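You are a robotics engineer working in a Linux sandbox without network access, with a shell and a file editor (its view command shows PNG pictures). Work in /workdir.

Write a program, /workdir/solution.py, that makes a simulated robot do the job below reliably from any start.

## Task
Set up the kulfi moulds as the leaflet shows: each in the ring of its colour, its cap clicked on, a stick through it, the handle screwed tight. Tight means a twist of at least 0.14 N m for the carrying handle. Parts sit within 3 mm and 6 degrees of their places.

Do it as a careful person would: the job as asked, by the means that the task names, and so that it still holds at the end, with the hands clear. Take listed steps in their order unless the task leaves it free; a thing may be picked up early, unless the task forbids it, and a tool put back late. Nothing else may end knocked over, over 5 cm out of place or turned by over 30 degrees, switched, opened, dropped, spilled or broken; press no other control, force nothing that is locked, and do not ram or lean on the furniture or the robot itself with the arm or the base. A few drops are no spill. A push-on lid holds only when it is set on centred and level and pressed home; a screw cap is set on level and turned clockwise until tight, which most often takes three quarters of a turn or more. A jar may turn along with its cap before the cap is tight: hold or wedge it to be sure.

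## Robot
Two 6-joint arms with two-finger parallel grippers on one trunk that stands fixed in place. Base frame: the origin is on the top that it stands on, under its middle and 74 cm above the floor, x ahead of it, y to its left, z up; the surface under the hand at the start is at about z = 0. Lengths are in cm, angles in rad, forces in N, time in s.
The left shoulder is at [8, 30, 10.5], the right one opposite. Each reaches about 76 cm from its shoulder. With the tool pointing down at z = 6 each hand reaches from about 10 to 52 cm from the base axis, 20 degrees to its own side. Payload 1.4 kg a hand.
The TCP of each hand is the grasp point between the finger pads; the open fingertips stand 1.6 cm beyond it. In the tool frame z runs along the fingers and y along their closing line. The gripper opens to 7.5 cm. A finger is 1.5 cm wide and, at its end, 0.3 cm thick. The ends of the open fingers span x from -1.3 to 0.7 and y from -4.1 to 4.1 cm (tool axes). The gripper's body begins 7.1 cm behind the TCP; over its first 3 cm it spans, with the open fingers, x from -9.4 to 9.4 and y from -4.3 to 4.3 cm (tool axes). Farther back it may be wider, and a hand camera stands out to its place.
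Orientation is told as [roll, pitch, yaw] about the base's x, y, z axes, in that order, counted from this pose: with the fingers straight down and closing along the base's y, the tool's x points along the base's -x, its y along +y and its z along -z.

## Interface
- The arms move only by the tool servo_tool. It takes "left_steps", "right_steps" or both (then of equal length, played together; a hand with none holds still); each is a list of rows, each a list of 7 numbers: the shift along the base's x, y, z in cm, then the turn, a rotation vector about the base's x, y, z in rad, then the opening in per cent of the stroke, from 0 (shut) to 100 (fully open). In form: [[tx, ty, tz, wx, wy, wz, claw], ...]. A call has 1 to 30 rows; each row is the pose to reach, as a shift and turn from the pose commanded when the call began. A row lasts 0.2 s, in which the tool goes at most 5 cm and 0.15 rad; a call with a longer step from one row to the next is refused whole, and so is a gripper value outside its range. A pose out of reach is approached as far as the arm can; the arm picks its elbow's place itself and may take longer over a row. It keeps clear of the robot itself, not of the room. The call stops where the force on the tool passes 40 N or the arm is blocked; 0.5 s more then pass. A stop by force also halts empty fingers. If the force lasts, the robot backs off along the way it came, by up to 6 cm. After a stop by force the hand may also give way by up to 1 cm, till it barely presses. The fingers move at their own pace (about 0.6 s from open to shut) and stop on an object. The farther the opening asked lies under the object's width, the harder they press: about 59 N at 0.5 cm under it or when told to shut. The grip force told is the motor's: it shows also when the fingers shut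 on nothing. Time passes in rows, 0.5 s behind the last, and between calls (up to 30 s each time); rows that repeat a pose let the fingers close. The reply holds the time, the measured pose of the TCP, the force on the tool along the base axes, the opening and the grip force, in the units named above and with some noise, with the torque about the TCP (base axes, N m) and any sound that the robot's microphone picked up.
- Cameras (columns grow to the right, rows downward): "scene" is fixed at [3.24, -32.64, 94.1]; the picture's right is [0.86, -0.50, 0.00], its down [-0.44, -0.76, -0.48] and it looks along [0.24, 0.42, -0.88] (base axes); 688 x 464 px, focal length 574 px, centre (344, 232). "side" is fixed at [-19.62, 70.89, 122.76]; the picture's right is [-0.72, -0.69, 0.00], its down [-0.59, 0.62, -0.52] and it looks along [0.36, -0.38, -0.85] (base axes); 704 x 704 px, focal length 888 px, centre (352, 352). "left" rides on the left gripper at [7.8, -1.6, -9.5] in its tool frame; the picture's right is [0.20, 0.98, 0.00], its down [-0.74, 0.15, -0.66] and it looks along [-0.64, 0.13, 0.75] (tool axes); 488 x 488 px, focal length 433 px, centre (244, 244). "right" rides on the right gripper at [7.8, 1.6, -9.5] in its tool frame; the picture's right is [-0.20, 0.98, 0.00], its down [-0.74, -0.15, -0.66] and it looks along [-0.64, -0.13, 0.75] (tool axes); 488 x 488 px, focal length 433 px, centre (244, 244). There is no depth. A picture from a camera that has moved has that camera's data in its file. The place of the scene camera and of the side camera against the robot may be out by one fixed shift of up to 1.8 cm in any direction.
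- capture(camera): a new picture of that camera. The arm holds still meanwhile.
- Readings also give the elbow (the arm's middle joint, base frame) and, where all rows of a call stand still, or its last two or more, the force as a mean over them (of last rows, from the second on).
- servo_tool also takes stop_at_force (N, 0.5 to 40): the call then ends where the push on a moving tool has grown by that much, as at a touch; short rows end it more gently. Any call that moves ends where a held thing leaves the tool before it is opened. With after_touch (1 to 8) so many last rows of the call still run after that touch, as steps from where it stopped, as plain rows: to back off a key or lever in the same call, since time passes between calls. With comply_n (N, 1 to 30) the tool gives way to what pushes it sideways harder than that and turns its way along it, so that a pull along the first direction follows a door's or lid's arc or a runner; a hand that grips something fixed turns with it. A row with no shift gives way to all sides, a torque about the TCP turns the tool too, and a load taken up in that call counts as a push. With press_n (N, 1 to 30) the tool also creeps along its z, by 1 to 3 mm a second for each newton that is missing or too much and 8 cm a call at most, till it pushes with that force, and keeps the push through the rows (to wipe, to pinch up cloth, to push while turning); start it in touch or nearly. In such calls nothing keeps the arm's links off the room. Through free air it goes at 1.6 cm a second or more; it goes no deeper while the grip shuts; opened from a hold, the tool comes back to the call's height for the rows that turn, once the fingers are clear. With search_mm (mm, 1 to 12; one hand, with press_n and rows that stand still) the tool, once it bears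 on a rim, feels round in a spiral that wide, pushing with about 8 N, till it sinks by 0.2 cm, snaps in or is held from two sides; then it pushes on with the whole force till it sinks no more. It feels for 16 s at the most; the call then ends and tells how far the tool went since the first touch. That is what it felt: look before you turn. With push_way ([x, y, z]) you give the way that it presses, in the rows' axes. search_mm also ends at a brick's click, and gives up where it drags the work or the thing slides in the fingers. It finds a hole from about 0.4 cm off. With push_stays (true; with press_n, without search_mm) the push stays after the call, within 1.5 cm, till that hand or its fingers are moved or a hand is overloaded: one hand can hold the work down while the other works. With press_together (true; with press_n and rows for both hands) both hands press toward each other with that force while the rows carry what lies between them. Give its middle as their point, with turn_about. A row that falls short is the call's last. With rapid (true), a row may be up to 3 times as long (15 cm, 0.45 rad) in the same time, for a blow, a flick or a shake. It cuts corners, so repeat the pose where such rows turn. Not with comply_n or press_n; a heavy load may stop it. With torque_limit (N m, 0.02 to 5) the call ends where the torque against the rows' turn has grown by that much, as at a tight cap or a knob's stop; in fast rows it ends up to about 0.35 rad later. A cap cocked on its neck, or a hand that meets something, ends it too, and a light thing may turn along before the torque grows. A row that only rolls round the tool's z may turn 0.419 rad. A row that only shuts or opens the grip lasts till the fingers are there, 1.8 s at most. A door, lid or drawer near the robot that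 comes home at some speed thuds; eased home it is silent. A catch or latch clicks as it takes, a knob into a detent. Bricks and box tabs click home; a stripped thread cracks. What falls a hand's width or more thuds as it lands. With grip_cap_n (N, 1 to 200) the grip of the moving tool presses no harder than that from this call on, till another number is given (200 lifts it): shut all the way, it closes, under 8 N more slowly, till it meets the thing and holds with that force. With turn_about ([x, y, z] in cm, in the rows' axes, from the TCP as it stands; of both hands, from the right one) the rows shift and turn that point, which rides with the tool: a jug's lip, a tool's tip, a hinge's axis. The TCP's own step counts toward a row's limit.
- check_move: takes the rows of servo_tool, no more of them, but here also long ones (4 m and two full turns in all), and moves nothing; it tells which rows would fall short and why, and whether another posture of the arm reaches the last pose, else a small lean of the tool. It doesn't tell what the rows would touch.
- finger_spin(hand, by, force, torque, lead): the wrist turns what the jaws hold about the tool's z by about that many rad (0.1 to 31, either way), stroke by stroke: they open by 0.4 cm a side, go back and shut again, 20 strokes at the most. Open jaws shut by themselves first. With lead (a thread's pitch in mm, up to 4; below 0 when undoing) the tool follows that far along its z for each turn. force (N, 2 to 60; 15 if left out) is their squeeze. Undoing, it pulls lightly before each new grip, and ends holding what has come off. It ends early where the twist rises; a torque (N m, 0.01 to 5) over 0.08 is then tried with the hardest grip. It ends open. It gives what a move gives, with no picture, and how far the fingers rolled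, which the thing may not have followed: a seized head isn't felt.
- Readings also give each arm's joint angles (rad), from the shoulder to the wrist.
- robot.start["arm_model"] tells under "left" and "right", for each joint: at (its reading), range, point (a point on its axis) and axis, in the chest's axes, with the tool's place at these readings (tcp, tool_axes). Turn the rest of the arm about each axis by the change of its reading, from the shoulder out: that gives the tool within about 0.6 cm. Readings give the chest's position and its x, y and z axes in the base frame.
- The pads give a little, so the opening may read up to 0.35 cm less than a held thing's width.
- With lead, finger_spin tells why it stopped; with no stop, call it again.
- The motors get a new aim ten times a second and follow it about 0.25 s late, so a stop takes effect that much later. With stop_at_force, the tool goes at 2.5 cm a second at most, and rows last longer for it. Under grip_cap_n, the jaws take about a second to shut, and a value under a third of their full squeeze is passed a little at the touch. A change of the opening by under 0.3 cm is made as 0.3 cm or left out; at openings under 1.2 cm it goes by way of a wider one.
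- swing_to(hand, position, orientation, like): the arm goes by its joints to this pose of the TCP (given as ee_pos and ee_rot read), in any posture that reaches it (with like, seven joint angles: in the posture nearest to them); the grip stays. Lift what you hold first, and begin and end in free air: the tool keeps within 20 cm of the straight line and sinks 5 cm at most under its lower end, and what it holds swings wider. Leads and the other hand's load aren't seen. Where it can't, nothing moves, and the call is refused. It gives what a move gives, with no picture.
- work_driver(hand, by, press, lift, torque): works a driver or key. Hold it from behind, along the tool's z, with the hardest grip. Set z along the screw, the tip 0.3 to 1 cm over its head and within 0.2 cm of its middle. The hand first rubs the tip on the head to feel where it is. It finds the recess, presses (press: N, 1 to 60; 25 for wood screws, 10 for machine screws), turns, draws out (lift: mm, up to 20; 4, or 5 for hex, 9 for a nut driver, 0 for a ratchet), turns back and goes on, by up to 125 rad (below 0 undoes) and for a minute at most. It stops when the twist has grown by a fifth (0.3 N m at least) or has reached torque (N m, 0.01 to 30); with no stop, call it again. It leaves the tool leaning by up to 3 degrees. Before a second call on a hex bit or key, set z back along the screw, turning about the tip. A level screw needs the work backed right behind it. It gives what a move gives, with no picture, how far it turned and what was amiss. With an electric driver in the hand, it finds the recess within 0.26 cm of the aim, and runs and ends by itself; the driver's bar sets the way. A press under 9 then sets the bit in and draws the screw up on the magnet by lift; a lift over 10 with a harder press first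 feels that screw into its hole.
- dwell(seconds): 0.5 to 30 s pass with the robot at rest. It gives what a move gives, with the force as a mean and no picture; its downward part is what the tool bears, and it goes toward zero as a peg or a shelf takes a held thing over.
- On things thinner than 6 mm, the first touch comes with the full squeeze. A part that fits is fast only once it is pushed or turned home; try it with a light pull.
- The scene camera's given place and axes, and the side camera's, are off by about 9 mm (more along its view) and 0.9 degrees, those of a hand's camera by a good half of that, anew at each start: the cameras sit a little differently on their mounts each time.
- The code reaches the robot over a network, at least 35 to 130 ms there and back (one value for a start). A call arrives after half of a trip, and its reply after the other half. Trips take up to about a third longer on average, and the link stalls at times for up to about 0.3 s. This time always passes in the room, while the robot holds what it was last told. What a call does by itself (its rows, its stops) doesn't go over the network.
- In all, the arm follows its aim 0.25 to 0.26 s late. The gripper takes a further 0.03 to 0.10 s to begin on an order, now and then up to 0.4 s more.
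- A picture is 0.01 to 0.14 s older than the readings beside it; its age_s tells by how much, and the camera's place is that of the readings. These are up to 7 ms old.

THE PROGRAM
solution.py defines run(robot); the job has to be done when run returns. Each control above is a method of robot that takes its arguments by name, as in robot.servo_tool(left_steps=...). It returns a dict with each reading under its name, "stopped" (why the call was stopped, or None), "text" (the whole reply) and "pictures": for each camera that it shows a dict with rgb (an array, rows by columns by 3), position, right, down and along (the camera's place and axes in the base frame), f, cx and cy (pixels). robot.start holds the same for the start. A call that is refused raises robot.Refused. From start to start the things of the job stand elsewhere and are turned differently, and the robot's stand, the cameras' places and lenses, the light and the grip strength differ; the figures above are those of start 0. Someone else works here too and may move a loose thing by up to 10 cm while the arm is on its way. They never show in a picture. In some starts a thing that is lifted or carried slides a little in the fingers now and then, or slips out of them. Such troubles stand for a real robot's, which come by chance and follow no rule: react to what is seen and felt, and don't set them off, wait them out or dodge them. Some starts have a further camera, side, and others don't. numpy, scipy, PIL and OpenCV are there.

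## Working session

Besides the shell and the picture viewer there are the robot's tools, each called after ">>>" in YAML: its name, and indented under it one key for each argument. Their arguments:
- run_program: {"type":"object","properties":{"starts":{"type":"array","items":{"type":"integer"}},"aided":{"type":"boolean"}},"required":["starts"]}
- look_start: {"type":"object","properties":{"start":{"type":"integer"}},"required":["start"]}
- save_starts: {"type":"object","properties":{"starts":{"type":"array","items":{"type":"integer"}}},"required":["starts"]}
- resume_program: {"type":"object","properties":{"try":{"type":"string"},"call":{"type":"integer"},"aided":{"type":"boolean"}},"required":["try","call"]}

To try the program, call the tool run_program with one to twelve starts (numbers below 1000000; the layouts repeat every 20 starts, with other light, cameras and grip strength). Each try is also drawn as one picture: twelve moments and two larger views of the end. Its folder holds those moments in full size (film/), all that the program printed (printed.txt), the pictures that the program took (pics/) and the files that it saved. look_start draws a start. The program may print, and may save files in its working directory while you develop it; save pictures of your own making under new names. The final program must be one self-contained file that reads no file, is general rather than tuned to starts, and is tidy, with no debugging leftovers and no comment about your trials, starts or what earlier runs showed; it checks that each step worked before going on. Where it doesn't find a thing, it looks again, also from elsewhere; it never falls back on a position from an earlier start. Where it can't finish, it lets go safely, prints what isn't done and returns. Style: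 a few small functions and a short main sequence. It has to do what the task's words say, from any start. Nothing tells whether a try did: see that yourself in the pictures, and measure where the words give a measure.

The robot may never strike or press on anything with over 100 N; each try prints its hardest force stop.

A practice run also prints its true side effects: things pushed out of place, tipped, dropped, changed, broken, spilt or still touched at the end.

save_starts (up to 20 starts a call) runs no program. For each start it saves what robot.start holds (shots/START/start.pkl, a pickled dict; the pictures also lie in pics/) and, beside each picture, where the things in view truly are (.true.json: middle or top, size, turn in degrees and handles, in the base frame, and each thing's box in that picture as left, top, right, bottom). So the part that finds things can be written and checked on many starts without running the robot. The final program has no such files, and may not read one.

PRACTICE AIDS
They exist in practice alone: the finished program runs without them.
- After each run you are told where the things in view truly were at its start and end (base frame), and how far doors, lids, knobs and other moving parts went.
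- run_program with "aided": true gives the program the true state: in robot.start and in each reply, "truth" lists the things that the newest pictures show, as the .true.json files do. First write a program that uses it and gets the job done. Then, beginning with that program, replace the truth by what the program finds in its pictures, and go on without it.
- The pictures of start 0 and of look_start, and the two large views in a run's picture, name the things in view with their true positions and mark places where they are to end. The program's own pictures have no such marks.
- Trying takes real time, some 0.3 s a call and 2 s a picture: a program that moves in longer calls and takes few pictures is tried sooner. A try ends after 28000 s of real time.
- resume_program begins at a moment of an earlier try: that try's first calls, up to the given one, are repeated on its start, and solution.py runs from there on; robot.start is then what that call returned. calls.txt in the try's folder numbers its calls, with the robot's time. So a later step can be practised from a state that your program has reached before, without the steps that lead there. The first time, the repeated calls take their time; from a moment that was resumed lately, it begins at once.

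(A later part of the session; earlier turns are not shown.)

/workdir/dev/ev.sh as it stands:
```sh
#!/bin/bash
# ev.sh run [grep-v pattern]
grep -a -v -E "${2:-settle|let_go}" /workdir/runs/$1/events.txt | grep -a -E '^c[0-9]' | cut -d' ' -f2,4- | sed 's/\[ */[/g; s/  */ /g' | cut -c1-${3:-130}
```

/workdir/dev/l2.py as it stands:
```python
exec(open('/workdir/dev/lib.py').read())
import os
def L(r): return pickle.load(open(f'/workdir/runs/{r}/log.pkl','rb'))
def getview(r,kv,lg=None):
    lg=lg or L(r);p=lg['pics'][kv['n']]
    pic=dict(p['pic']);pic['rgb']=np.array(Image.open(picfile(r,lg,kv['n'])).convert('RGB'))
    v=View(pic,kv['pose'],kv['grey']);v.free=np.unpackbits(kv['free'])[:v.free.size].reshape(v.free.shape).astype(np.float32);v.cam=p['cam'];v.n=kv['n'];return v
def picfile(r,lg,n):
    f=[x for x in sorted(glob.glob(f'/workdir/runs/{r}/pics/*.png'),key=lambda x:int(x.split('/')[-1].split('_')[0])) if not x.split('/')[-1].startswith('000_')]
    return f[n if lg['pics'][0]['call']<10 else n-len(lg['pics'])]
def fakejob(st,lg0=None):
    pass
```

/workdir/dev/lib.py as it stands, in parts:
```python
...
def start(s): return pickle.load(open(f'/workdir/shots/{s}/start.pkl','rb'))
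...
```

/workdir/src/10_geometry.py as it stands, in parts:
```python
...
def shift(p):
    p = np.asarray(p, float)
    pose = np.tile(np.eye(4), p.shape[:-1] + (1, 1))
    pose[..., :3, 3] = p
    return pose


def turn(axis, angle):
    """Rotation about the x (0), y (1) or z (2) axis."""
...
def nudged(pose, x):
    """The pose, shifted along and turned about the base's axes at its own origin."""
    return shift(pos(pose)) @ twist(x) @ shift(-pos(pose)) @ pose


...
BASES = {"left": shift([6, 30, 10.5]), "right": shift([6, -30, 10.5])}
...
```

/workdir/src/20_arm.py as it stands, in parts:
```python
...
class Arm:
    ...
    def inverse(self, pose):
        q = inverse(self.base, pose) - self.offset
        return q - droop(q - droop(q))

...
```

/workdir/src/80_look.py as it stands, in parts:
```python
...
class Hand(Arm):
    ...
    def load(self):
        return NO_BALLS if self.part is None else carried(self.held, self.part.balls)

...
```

View /workdir/v/m.png

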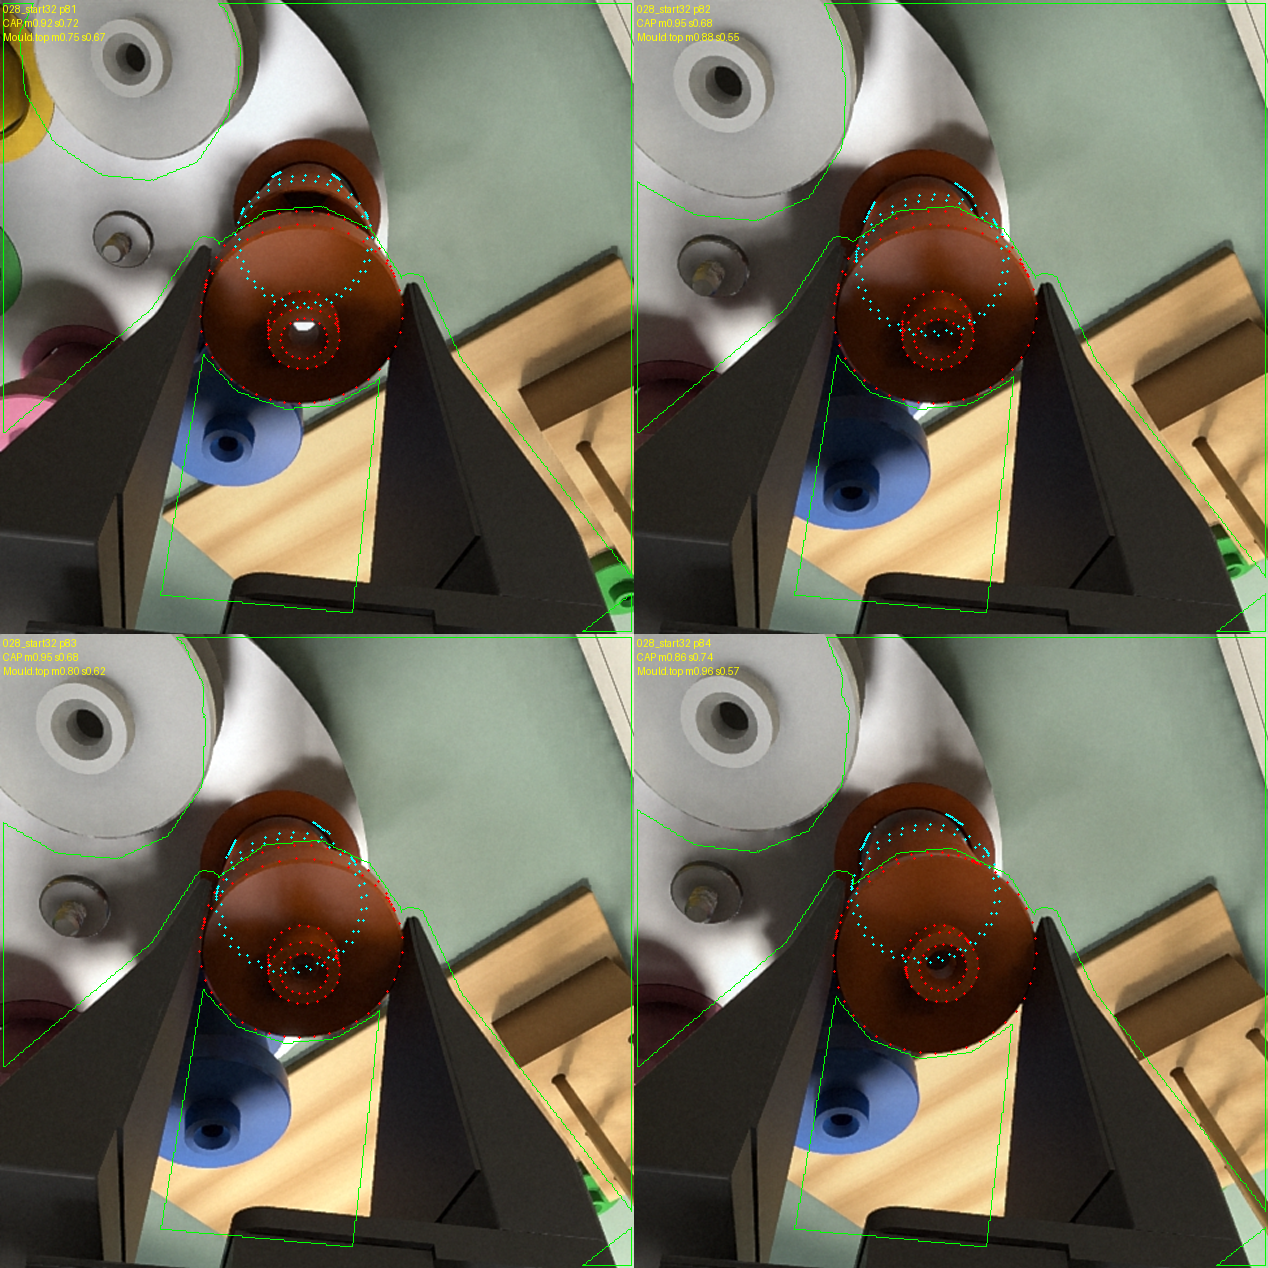

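```bash
cd /workdir; for s in 31 32 33; do echo == $s; dev/ev.sh 028_start$s "zzz" 150 | awk '/lay_out|MOVE.*cap/{f=1} f' | grep -E "MOVE|Mould.top|miss|dipped|FAILED|find_seat" | sed 's/fit Mould.top//' | cut -c1-75| head -70 | paste - - | column -t -s $'\t' | cut -c1-170; done
```

```text
== 31
== 32
== 33bash: column: command not found
bash: column: command not found
bash: column: command not found
```

```bash
cd /workdir; dev/ev.sh 028_start33 "let_go|fit . stand" 170 | awk '/MOVE 11/,/cpu/' | head -70
```

```text
p76 MOVE 11 call 399 yellow cap right 4.6 False 0.2
p77 fit CAP yellow f0.93 s0.80 n106 [-0.07 -0.29 -0.02] [0.1 -0. 0. ]
p77 .spot yellow cap e[-0.24 -0.06 -0.01] 13/13
p78 fit CAP yellow f0.93 s0.78 n126 [0.05 -0.01 -0.04] [0.4 -0.1 0.1]
p78 .spot yellow cap e[-0.19 -0.08 -0.04] 13/13
p78 .settle [-0. -0.02 0.1 0.53 -0.1 0.16] [0.2 0. 2. ]
p78 .take yellow cap right cost 4.6 tilt 31 w 5.0 held [-0.62 0. 1.46]
p79 fit CAP yellow f0.98 s0.81 n103 [0.09 -0.04 0.07] [-1.5 -0.1 0.5]
p79 fit Mould.top yellow f0.85 s0.88 n69 [0.26 -0.09 0.16] [1.4 -0.1 0. ]
p79 .find_seat [1.1 0.84 0.56 1.41 0.04 -0.12] tilt 20
p79 .settle [-0.03 0.01 0.44 0.07 -0.2 -0.11] [1.9 3.3 0.3]
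p80 fit CAP yellow f0.93 s0.47 n103 [0.12 0.11 -0.08] [-0.5 -8.3 0.1]
p80 fit CAP yellow f0.95 s0.70 n105 [0.6 0.01 0.18] [1.9 10. -0.2]
p80 fit CAP yellow f0.95 s0.71 n105 [0.27 0.01 0.08] [1.9 -2. -0.2]
p80 fit CAP yellow f0.93 s0.47 n103 [0.11 0.1 -0.08] [-0.5 -8.3 0.1]
p80 fit CAP yellow f0.91 s0.37 n97 [0.43 0.12 -0.41] [0. -4.8 -0. ]
p80 fit CAP yellow f0.96 s0.42 n96 [-1.17 -0.04 -0.1 ] [0.1 3.1 -0.1]
p80 fit Mould.top yellow f0.97 s0.68 n32 [0.03 0.2 -0.06] [-0. 0.1 0. ]
p80 miss [2.23 3.46] 1.21 [-50.24 25.94]
p80 .settle [0.01 0.03 0.73 1.09 -0.59 -0.03] [-1. -0.9 -1.2]
p81 fit CAP yellow f0.85 s0.88 n105 [-0.03 0.05 0.02] [0.1 -0.3 -0. ]
p81 fit Mould.top yellow f0.00 s0.00 n0 [0. 0. 0.] [0. 0. 0.]
p81 miss [11.7 22.33] 28.76 [-32.57 18.27]
p81 .settle [0.03 0.02 0.11 0.38 0.26 0.09] [0.3 -0.5 -1.8]
p82 fit CAP yellow f0.78 s0.88 n105 [0.02 -0.02 -0.05] [-0.1 -0.1 0. ]
p82 fit Mould.top yellow f0.00 s0.00 n0 [0. 0. 0.] [0. 0. 0.]
p82 miss [11.98 22.95] 29.42 [-32.68 18.05]
p82 .settle [-0.03 0.1 -0.77 -1.3 0.66 0.22] [0. -0.1 -2.1]
p83 fit CAP yellow f0.79 s0.89 n105 [-0.01 0.01 -0.01] [0. 0.1 -0. ]
p83 fit Mould.top yellow f0.00 s0.00 n0 [0. 0. 0.] [0. 0. 0.]
p83 miss [12.5 23.83] 30.27 [-32.37 17.84]
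p83 .settle [0. 0.01 1.62 2.98 -1.36 0.26] [-1.9 -1.8 -3.7]
p84 fit CAP yellow f0.85 s0.88 n105 [-0.02 -0.03 0.03] [-0.1 -0. 0. ]
p84 fit Mould.top yellow f0.00 s0.00 n0 [0. 0. 0.] [0. 0. 0.]
p84 miss [11.21 21.52] 27.93 [-33.71 18.32]
p84 ## None ['right hand out of reach, approached as far as the arm can: row 1 (row 1: joint 4 at its end (1 is at the shoulder); short by 0.8 cm and 0.087 rad)']
p84 ready [-12.43 -22.16 22.64] [0.6 1.3 2. ]
p84 ## None ['right hand out of reach, approached as far as the arm can: row 1 (row 1: joint 4 at its end (1 is at the shoulder); short by 2.4 cm and 0.14 rad)']
p84 FAILED the right arm was stopped: out of reach
p84 FAILED a straight move leaves the arm's reach
p84 FAILED a straight move leaves the arm's reach
p84 ## None ['right hand out of reach, approached as far as the arm can: row 1 (row 1: joint 4 at its end (1 is at the shoulder); short by 2.2 cm and 0.087 rad)']
p84 ## None ['heard: thud']
p84 FAILED a straight move leaves the arm's reach
p84 ## None ['right hand out of reach, approached as far as the arm can: row 1 (row 1: joint 4 at its end (1 is at the shoulder); short by 1.8 cm and 0.105 rad)']
p84 FAILED the right arm was stopped: out of reach
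p84 ## None ['right hand out of reach, approached as far as the arm can: row 1 (row 1: joint 4 at its end (1 is at the shoulder); short by 2.6 cm and 0.122 rad)']
p84 FAILED the right arm was stopped: out of reach
p84 ## None ['right hand out of reach, approached as far as the arm can: row 1 (row 1: joint 4 at its end (1 is at the shoulder); short by 3.4 cm and 0.122 rad)']
p84 FAILED the right arm was stopped: out of reach
p84 Traceback (most recent call last):
p84 cpu 97
```

```bash
cd /workdir; for s in 31 32 33; do echo == $s; dev/ev.sh 028_start$s "zzz" 150 | awk '/MOVE.*cap/{f=1} /MOVE.*stick/{f=0} f' | grep -E "MOVE|Mould.top|dipped|find_seat" | sed 's/fit Mould.top [a-z]*//; s/call [0-9]* //; s/.find_seat \[.*\]/FS/' | cut -c1-48| head -51 | paste - - - ; done
```

```text
== 31
p67 MOVE 8 pink cap left 2.4 False 0.4	p70  f0.98 s0.57 n55 [0.34 -0.01 -0.56] [1.5 -0.	p70 FS tilt 7
p71  f0.98 s0.84 n54 [-0.3 0.77 0.69] [3. -0. 0.	p72  f0.98 s0.83 n55 [-0.01 -0.05 0.07] [0.1 -0.	p72 dipped [-0.21 0.01 8.96] [-1.3 0.7 0.3]
p72 MOVE 9 yellow cap left 3.2 False 0.3	p75  f0.98 s0.77 n63 [-0.25 0.27 0.39] [1.5 0. -	p75 FS tilt 7
p76  f0.93 s0.90 n49 [0.28 0.09 0.05] [0.9 -1.7 	p76 dipped [0.01 -0.07 8.98] [-1.8 0.9 2.1]	p76 MOVE 10 orange cap left 3.5 False 0.3
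p79  f0.42 s0.73 n64 [0.02 0.23 0.25] [0.9 -0.6 	p79 FS tilt 8	p80  f0.59 s0.86 n55 [-0.1 0.32 0.02] [1.8 0.3 0
p80 dipped [-0.01 0.15 8.92] [-1. -0.2 3.6]	p80 MOVE 11 white cap left 3.6 False 0.2	p92 MOVE 12 white cap left 3.7 False 0.2
p95  f0.79 s0.81 n69 [-0.02 0.11 -0.02] [-0.1 -0	p95 FS tilt 20	p96  f0.62 s0.77 n63 [-0.06 -0.07 -0.14] [0.4 0.
p96 dipped [0.17 -0.05 8.99] [-2. 1.6 5.3]	p96 MOVE 13 blue cap left 8.0 False 0.1	p99  f0.80 s0.83 n34 [-0.39 0.1 0.36] [0.7 1.4 -
p99 FS tilt 12	p100  f0.80 s0.77 n17 [-0.15 0.05 -0.01] [0.3 1.	p100 dipped [-0.14 -0.03 8.98] [-1.5 0.7 2.1]
p100 MOVE 14 green cap right 2.7 [18. -6.94 0.9 	p103 MOVE 15 green cap left 3.0 False 0.1	p106  f0.98 s0.69 n59 [0.05 0.15 -0.46] [-0.5 -0
p106 FS tilt 8	p107  f0.97 s0.78 n45 [-0.15 -0.05 -0.04] [0. 0.	p108  f0.97 s0.77 n49 [0.01 -0.07 0.06] [0.3 -0.
p108 dipped [0.04 0.06 9.87] [-4.1 1.4 11.4]	p109  f0.98 s0.69 n50 [0.02 -0. -0.06] [-0.6 0.1	p110  f0.96 s0.75 n56 [-0.14 0.08 0.19] [1. 0.5 
p111  f0.93 s0.79 n53 [0.05 0.05 0.11] [0.6 -0.4	p112  f0.97 s0.75 n57 [0.01 0.06 0.13] [0.7 -0.5	p112 dipped [-0.03 -0.03 9.41] [-3. 1.7 6.6]
p113  f0.99 s0.75 n59 [0.1 0.15 0.07] [0.6 -0.3 	p114  f0.95 s0.69 n62 [0.01 -0.18 0.08] [-0.9 -0	p115  f0.95 s0.68 n58 [0.03 0.02 0.04] [0. -0.1 
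p115 dipped [0.21 0.13 9.11] [-1.7 0.9 4.3]		
== 32
p64 MOVE 9 white cap left 2.7 False 0.3	p67  f0.79 s0.84 n66 [0.28 0.27 -0.08] [0.6 -0.4	p67 FS tilt 14
p68  f0.66 s0.84 n56 [-0.01 -0.06 -0.06] [0.2 -0	p68 dipped [0.04 -0.06 8.96] [0.3 0.2 2.2]	p68 MOVE 10 blue cap left 2.9 False 0.3
p71  f0.96 s0.74 n63 [0.77 0.65 -0.18] [1.7 -2.6	p71 FS tilt 14	p72  f0.96 s0.76 n57 [-0.1 -0.13 -0.09] [0.3 0.2
p73  f0.95 s0.77 n61 [0.04 0.1 0.04] [0.2 -0.2 0	p73 dipped [-0.07 0.08 9.1 ] [-0.5 0.6 3.1]	p73 MOVE 11 pink cap right 3.3 False 0.2
p76  f0.99 s0.79 n71 [0.13 -0.07 0.07] [0.6 -0.5	p76 FS tilt 20	p77  f0.98 s0.78 n56 [0.09 0.06 0.07] [0.2 -0.3 
p78  f0.99 s0.74 n59 [-0.08 0.03 0.03] [0.1 0.1 	p78 dipped [0. 0.15 8.91] [-0.6 -1.5 -0.1]	p78 MOVE 12 orange cap left 3.6 False 0.2
p81  f0.75 s0.67 n54 [0.44 0.03 -0.68] [0.3 0.1 	p81 FS tilt 13	p82  f0.88 s0.55 n41 [0.09 0.07 -0.09] [-0.2 0.4
p83  f0.80 s0.62 n33 [-0.12 -0.15 -0.1 ] [-0.8 0	p83 dipped [0.45 0.63 10.43] [-4.2 0.7 13.2]	p84  f0.96 s0.57 n48 [-0.03 -0.17 -0.13] [-1.4 0
p85  f0.00 s0.00 n0 [0. 0. 0.] [0. 0. 0.]	p85 dipped [0.89 0.86 10.56] [-3.4 2.4 9.3]	p86  f0.66 s0.58 n27 [-0.1 0.86 0.44] [-0.5 -0.1
p87  f0.00 s0.00 n0 [0. 0. 0.] [0. 0. 0.]	p88  f0.00 s0.00 n0 [0. 0. 0.] [0. 0. 0.]	p89  f0.00 s0.00 n0 [0. 0. 0.] [0. 0. 0.]
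p90  f0.00 s0.00 n0 [0. 0. 0.] [0. 0. 0.]	p90 dipped [-0.67 -0.41 13.86] [-11.9 -3.6 27.9]	p91  f0.00 s0.59 n5 [-0.09 -0.48 0.04] [0.3 -0.1
p92  f0.00 s0.00 n0 [0. 0. 0.] [0. 0. 0.]	p93  f0.00 s0.49 n6 [-0.06 -0.37 0.03] [0.7 -0.1	p94  f0.00 s0.00 n0 [0. 0. 0.] [0. 0. 0.]
p95  f0.00 s0.17 n6 [0.04 -0.25 0.02] [0.4 0.1 -	p95 dipped [-0.48 0.19 13.55] [-12.4 -0.6 24.6]	p135 MOVE 13 yellow cap right 2.4 [14. 7.2 0. ] 
p138 MOVE 14 yellow cap left 2.3 False 0.1	p141  f0.99 s0.78 n69 [0.04 0.24 0.2 ] [2.3 -0. 	p141 FS tilt 8
p142  f0.88 s0.87 n58 [0.3 0.17 -0.07] [0.9 -1.4	p142 dipped [0.26 0.01 9.07] [-2. 1.1 4.9]	p142 MOVE 15 green cap right 10.4 False 1.3
p145  f0.99 s0.75 n79 [0. 0.26 0.23] [3.6 0.8 -0	p145 FS tilt 30	p146  f0.99 s0.71 n67 [0.17 -0.03 0.12] [-0. 0.3
p147  f0.99 s0.69 n68 [0. -0.05 -0.01] [-0.1 0.1	p147 dipped [-0.02 -0.18 8.87] [-1.5 -4.7 -0.9]	
== 33
p59 MOVE 8 orange cap left 2.4 False 0.3	p62  f0.48 s0.85 n58 [-0.09 0.46 0.15] [3. -0.8 	p62 FS tilt 7
p63  f0.96 s0.71 n36 [-0.05 -0.08 -0.04] [0.1 0.	p64  f0.59 s0.88 n53 [0.06 0.07 -0.04] [0.1 0. 0	p65  f0.48 s0.86 n57 [0.02 0.1 0.03] [0.2 -0.2 -
p65 dipped [-0.02 -0.09 8.91] [-1.6 0.9 2.6]	p65 MOVE 9 blue cap left 2.7 False 0.3	p68  f0.98 s0.78 n60 [-0.11 0.47 0.04] [3.3 0.1 
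p68 FS tilt 8	p69  f0.98 s0.81 n49 [0.02 -0.2 -0.02] [-0.1 -0.	p70  f0.98 s0.82 n54 [0. 0.11 0.03] [0.3 -0. 0. 
p70 dipped [-0.13 0.02 8.95] [-0.2 1.1 0.6]	p70 MOVE 10 green cap left 3.6 False 0.3	p73  f0.77 s0.67 n67 [-0.12 0.15 0.13] [1. -0.9 
p73 FS tilt 20	p74  f0.79 s0.73 n59 [0.15 0.18 -0.03] [1.5 -1.1	p74 dipped [0.19 0.05 9.46] [-3. 1.2 7.3]
p75  f0.88 s0.77 n59 [0.06 0.01 -0.02] [0.5 -0.5	p76  f0.71 s0.79 n60 [0.02 -0.03 -0.01] [0.1 -0.	p76 dipped [-0.13 0.01 9.02] [-0.2 0.7 1.1]
p76 MOVE 11 yellow cap right 4.6 False 0.2	p79  f0.85 s0.88 n69 [0.26 -0.09 0.16] [1.4 -0.1	p79 FS tilt 20
p80  f0.97 s0.68 n32 [0.03 0.2 -0.06] [-0. 0.1 0	p81  f0.00 s0.00 n0 [0. 0. 0.] [0. 0. 0.]	p82  f0.00 s0.00 n0 [0. 0. 0.] [0. 0. 0.]
p83  f0.00 s0.00 n0 [0. 0. 0.] [0. 0. 0.]	p84  f0.00 s0.00 n0 [0. 0. 0.] [0. 0. 0.]	
```

```bash
cd /workdir; dev/ev.sh 028_start32 "fit " 190 | awk '/MOVE 15/,/FAILED/' | tail -22; echo; dev/ev.sh 028_start31 "fit " 190 | awk '/MOVE 11/,/MOVE 14/' | grep -v search | cut -c1-200| tail -42
```

```text
p142 MOVE 15 call 734 green cap right 10.4 False 1.3
p143 .spot green cap e[0.03 -0.05 -0.11] 0/0
p144 .spot green cap e[0.06 -0.14 -0.12] 0/0
p144 .settle [-0.11 0.04 -0.05 -0.04 0.02 -0.22] [-0.4 -0.1 2.7]
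p144 .take green cap right cost 10.4 tilt 30 w 4.97 held [-0.62 0. 1.55]
p145 .find_seat [1.24 0.78 0.72 1.19 -0.24 0.46] tilt 30
p145 .settle [-0.02 -0.01 -0.15 -0.06 -0.15 -0. ] [0.8 0.5 -1.4]
p146 miss [-0.17 0.12] 1.7 [1.39 -1.22]
p146 .settle [0.07 -0.03 -0.18 -1.48 1.7 0.04] [2.3 5.6 0.9]
p147 miss [-0.04 -0. ] 1.76 [1.17 -1.53]
p147 ready [0.01 0.02 10.14] [-0.3 -1.6 -0.9]
p147 dipped [-0.02 -0.18 8.87] [-1.5 -4.7 -0.9]
p147 enter [-0.02 -0.18 8.87] [-1.5 -4.7 -0.9]
p147 press [-0.05 -0.2 8.74] [-1.7 -0.4 5.7]
p147 press [-0.09 -0.24 8.62] [-2.2 -2.3 8.8]
p147 press [-0.17 -0.35 8.46] [-1.8 -3.5 14.1]
p147 ## None ['heard: snap']
p147 press [-0.24 -0.48 8.06] [-0.6 0.4 21. ]
p147 FAILED a straight move leaves the arm's reach

p82 .settle [-0.1 0.02 0.09 -0.17 -0.12 0.24] [-0.7 -0.1 1.2]
p82 ## stopped in row 7 (left hand): the held thing left the tool; the commanded pose is now the measured one ['stopped in row 7 (left hand): the held thing left the tool; the commanded pose
p82 FAILED the left arm was stopped: stopped in row 7 (left hand): the held thing left the tool; the commanded pose is now the measured one
p82 FAILED the left hand hasn't got the white cap
p82 .let_go
p92 MOVE 12 call 397 white cap left 3.7 False 0.2
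p93 .spot white cap 
p94 .spot white cap 
p94 .settle [0.08 0.04 0.09 -0.23 -0.2 0.17] [0.1 1.4 1.1]
p94 .take white cap left cost 3.7 tilt 19 w 5.0 held [-0.63 0. 1.5 ]
p95 .find_seat [-0.68 -0.46 2.11 1.13 -0.01 0.02] tilt 20
p95 .settle [-0.03 0.02 -0.12 0.07 0.28 -0.1 ] [0.3 -1.2 1.1]
p96 miss [-0.03 0.1 ] 1.85 [0.06 -0.49]
p96 ready [0.02 0.01 9.62] [-0.1 -0.5 1. ]
p96 dipped [0.17 -0.05 8.99] [-2. 1.6 5.3]
p96 enter [0.17 -0.05 8.99] [-2. 1.6 5.3]
p96 press [0.18 -0.02 8.92] [-2.2 -0.1 9.6]
p96 press [0.11 -0.01 8.74] [-1. 1.8 12.1]
p96 press [0.06 0. 8.66] [-2.2 1.6 16.2]
p96 ## None ['heard: snap']
p96 press [-0.06 0.18 8.51] [-1.3 -0.4 21. ]
p96 .let_go
p96 MOVE 13 call 451 blue cap left 8.0 False 0.1
p97 .spot blue cap 
p98 .spot blue cap 
p98 .settle [0. 0.05 -0.13 0.24 0.03 0.15] [0.1 -0.2 1.3]
p98 .take blue cap left cost 8.0 tilt 12 w 5.0 held [0.09 0. 1.75]
p99 .find_seat [-0.17 0.15 1.68 1.52 0.04 0.18] tilt 12
p99 .settle [0.01 -0.02 0.1 -0.12 0.03 0.15] [1.6 0.5 -0.1]
p100 miss [-0.03 0.03] 1.57 [0.01 0.02]
p100 ready [-0. 0.01 9.75] [0. -0.3 1.7]
p100 dipped [-0.14 -0.03 8.98] [-1.5 0.7 2.1]
p100 enter [-0.14 -0.03 8.98] [-1.5 0.7 2.1]
p100 press [-0.11 -0.05 8.85] [-1.3 0. 4.5]
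p100 press [-0.01 0.07 8.73] [-1.8 1.4 10.2]
p100 press [0.08 0.12 8.65] [-0.5 0.7 13.2]
p100 press [0.13 0.09 8.56] [-0.3 0.5 17.2]
p100 ## None ['heard: snap']
p100 press [0.21 0.1 8.4 ] [-1.3 0.9 20.7]
p100 ## None ['left hand out of reach, approached as far as the arm can: row 3 (row 3: joint 4 at its end (1 is at the shoulder); short by 0.7 cm and 0.017 rad)']
p100 FAILED the left arm was stopped: out of reach
p100 MOVE 14 call 479 green cap right 2.7 [18. -6.94 0.9 ] 1.2
```

```bash
cd /workdir; cat dev/calls.py; python3 dev/calls.py 028_start31 474 480 2>&1 | cut -c1-260
```

```text
# calls.py run first last : commanded and reached joints
exec(open('/workdir/dev/l2.py').read())
r,a,b=sys.argv[1],int(sys.argv[2]),int(sys.argv[3]);lg=L(r);c0=lg['states'][0]['call'] if lg['pics'][0]['call']>10 else 0
def Q(o,s):
    P=shift(o[s+'_ee_pos']);P[:3,:3]=Rotation.from_euler('xyz',o[s+'_ee_rot']).as_matrix();return inverse(BASES[s],P@turn(1,np.pi))
prev={}
for i,(n,k,o) in enumerate(lg['calls']):
    for s in('left','right'):
        if s+'_steps' in k:
            q=Q(o,s)
            if a<=i+1+c0<=b: print(i+1+c0,s,len(k[s+'_steps']),'cmd',np.round(k[s+'_steps'][-1][:3],2),np.round(np.array(k[s+'_steps'][-1][3:6])*57,1),'pos',o[s+'_ee_pos'],'dq',np.round((q-prev[s])*1000).astype(int),'F',o[s+'_force'],'T',o[s+'_wrist_torque'])
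            prev[s]=q
474 left 4 cmd [ 0.81 -0.14 -0.82] [-0.4 -1.5 -0. ] pos [28.02, 28.24, 10.6] dq [ 2  3  0 -3  0  2] F [-0.5, 0.7, 13.2] T [0.1, -0.07, 0.02]
475 left 4 cmd [ 0.8  -0.14 -0.81] [-0.4 -1.5 -0. ] pos [28.07, 28.21, 10.51] dq [-1  2  1 -3  0 -1] F [-0.3, 0.5, 17.2] T [0.13, 0.02, 0.0]
476 left 4 cmd [ 0.8  -0.14 -0.79] [-0.4 -1.5 -0. ] pos [28.15, 28.21, 10.35] dq [ 1  7  0 -3 -1  1] F [-1.3, 0.9, 20.7] T [0.14, 0.03, -0.02]
477 left 2 cmd [-3.43  0.83  3.48] [2.4 6.6 0.1] pos [27.83, 28.34, 10.59] dq [ 2 -2 -2 17  3 -1] F [1.6, -1.7, 5.0] T [0.04, -0.11, 0.0]
478 left 1 cmd [0. 0. 0.] [ 0. -0.  0.] pos [27.79, 28.33, 10.66] dq [-2  0 -2  4  2 -2] F [-0.2, -0.4, -0.5] T [-0.04, -0.02, 0.0]
479 left 7 cmd [1.88 0.53 4.86] [ 0.7 -4.  -0.1] pos [27.48, 28.52, 12.65] dq [  6  -2 -69  91   0   8] F [-0.4, -0.5, -2.0] T [-0.02, -0.06, 0.03]
480 left 30 cmd [-19.79  28.57  26.87] [ 45.3 -72.   84.7] pos [8.07, 56.79, 39.5] dq [1719 -537 -433 -340 -202 -143] F [0.9, -1.6, -3.2] T [-0.09, -0.04, 0.0]
```

```bash
cd /workdir; grep -a -h -o -E "joint [0-9] at its end[^']*" runs/02[2-8]*/events.txt | sed 's/(1 is at the shoulder); //' | sort | uniq -c | sort -rn | head; python3 - <<'E'
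import pickle
s=pickle.load(open('/workdir/shots/0/start.pkl','rb'))
for j in s['arm_model']['left']['joints'] if isinstance(s['arm_model']['left'],dict) and 'joints' in s['arm_model']['left'] else s['arm_model']['left']: print(j)
E
```

```text
      1 joint 4 at its end short by 3.4 cm and 0.122 rad)
      1 joint 4 at its end short by 2.6 cm and 0.122 rad)
      1 joint 4 at its end short by 2.4 cm and 0.14 rad)
      1 joint 4 at its end short by 2.2 cm and 0.087 rad)
      1 joint 4 at its end short by 1.8 cm and 0.105 rad)
      1 joint 4 at its end short by 0.8 cm and 0.087 rad)
      1 joint 4 at its end short by 0.7 cm and 0.017 rad)
at
range
point
axis
slides
tcp
tool_axes
```

```bash
cd /workdir; python3 - <<'E'
import pickle
s=pickle.load(open('/workdir/shots/0/start.pkl','rb'))
print(s['arm_model']['left']['range'])
E
cat > dev/t_x.py <<'E'
exec(open('/workdir/dev/l2.py').read())
lg=L('028_start31')
def Q(o,s):
    P=shift(o[s+'_ee_pos']);P[:3,:3]=Rotation.from_euler('xyz',o[s+'_ee_rot']).as_matrix();return P@turn(1,np.pi)
n,k,o=lg['calls'][478];print(o['text']);print(np.array(k['left_steps']))
P=Q(lg['calls'][477][2],'left')
print(inverse(BASES['left'],P).round(3))
for r in k['left_steps']: print((inverse(BASES['left'],nudged(P,np.array(r[:6])))*1000).round())
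E
python3 dev/t_x.py
```

```text
[[-2.58309, 3.01942], [-1.53589, 2.05949], [0.0, 0.0], [0.03491, 3.05433], [-1.53589, 1.53589], [0.03491, 3.10669], [-2.05949, 2.05949]]
time_s: 976.6
left_ee_pos: [27.48, 28.52, 12.65]
left_ee_rot: [-0.068, 0.243, -0.36]
left_force: [-0.4, -0.5, -2.0]
left_wrist_torque: [-0.02, -0.06, 0.03]
left_grip_width: 6.4
left_finger_force: 0.1
left_joint angles: [0.112, 0.171, 0.0, 1.705, 1.517, 1.564, -0.241]
left_elbow: [12.51, 29.32, 36.5]
left hand out of reach, approached as far as the arm can: row 3 (row 3: joint 4 at its end (1 is at the shoulder); short by 0.7 cm and 0.017 rad)
right_ee_pos: [10.4, -56.26, 42.29]
right_ee_rot: [-0.051, -1.18, -1.347]
right_force: [0.9, -0.7, -0.2]
right_wrist_torque: [0.02, -0.02, 0.05]
right_grip_width: 7.51
right_finger_force: 0.1
right_joint angles: [-1.401, -0.401, 0.0, 1.25, 1.112, 1.571, -0.021]
right_elbow: [4.6, -21.81, 34.81]
left joints allow a turn about the tool's z of: [0.698, -1.222]
chest position: [0.0, 0.01, 10.5]
chest axes: [[1.0, 0.0, 0.0], [0.0, 1.0, 0.0], [0.0, 0.0, 1.0]]
[[-0.6   0.08  1.59  0.    0.01 -0.   85.33]
 [-0.81  0.27  2.52  0.    0.02  0.   85.33]
 [-0.63  0.68  3.8   0.02  0.01 -0.   85.33]
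 [ 0.61  0.61  4.61  0.01 -0.04 -0.   85.33]
 [ 1.55  0.57  4.62  0.01 -0.06 -0.   85.33]
 [ 1.88  0.54  4.86  0.01 -0.07 -0.   85.33]
 [ 1.88  0.53  4.86  0.01 -0.07 -0.   85.33]]
[-0.12  0.17  1.77  1.43 -0.01  0.23]
[-118.  151. 1740. 1491.   -7.  233.]
[-111.  149. 1709. 1534.   -6.  237.]
[-108.  148. 1659. 1580.   15.  240.]
[-105.  149. 1605. 1577.   15.  242.]
[-104.  175. 1570. 1574.   16.  244.]
[-104.  177. 1554. 1574.   16.  243.]
[-104.  177. 1554. 1574.   16.  243.]
```

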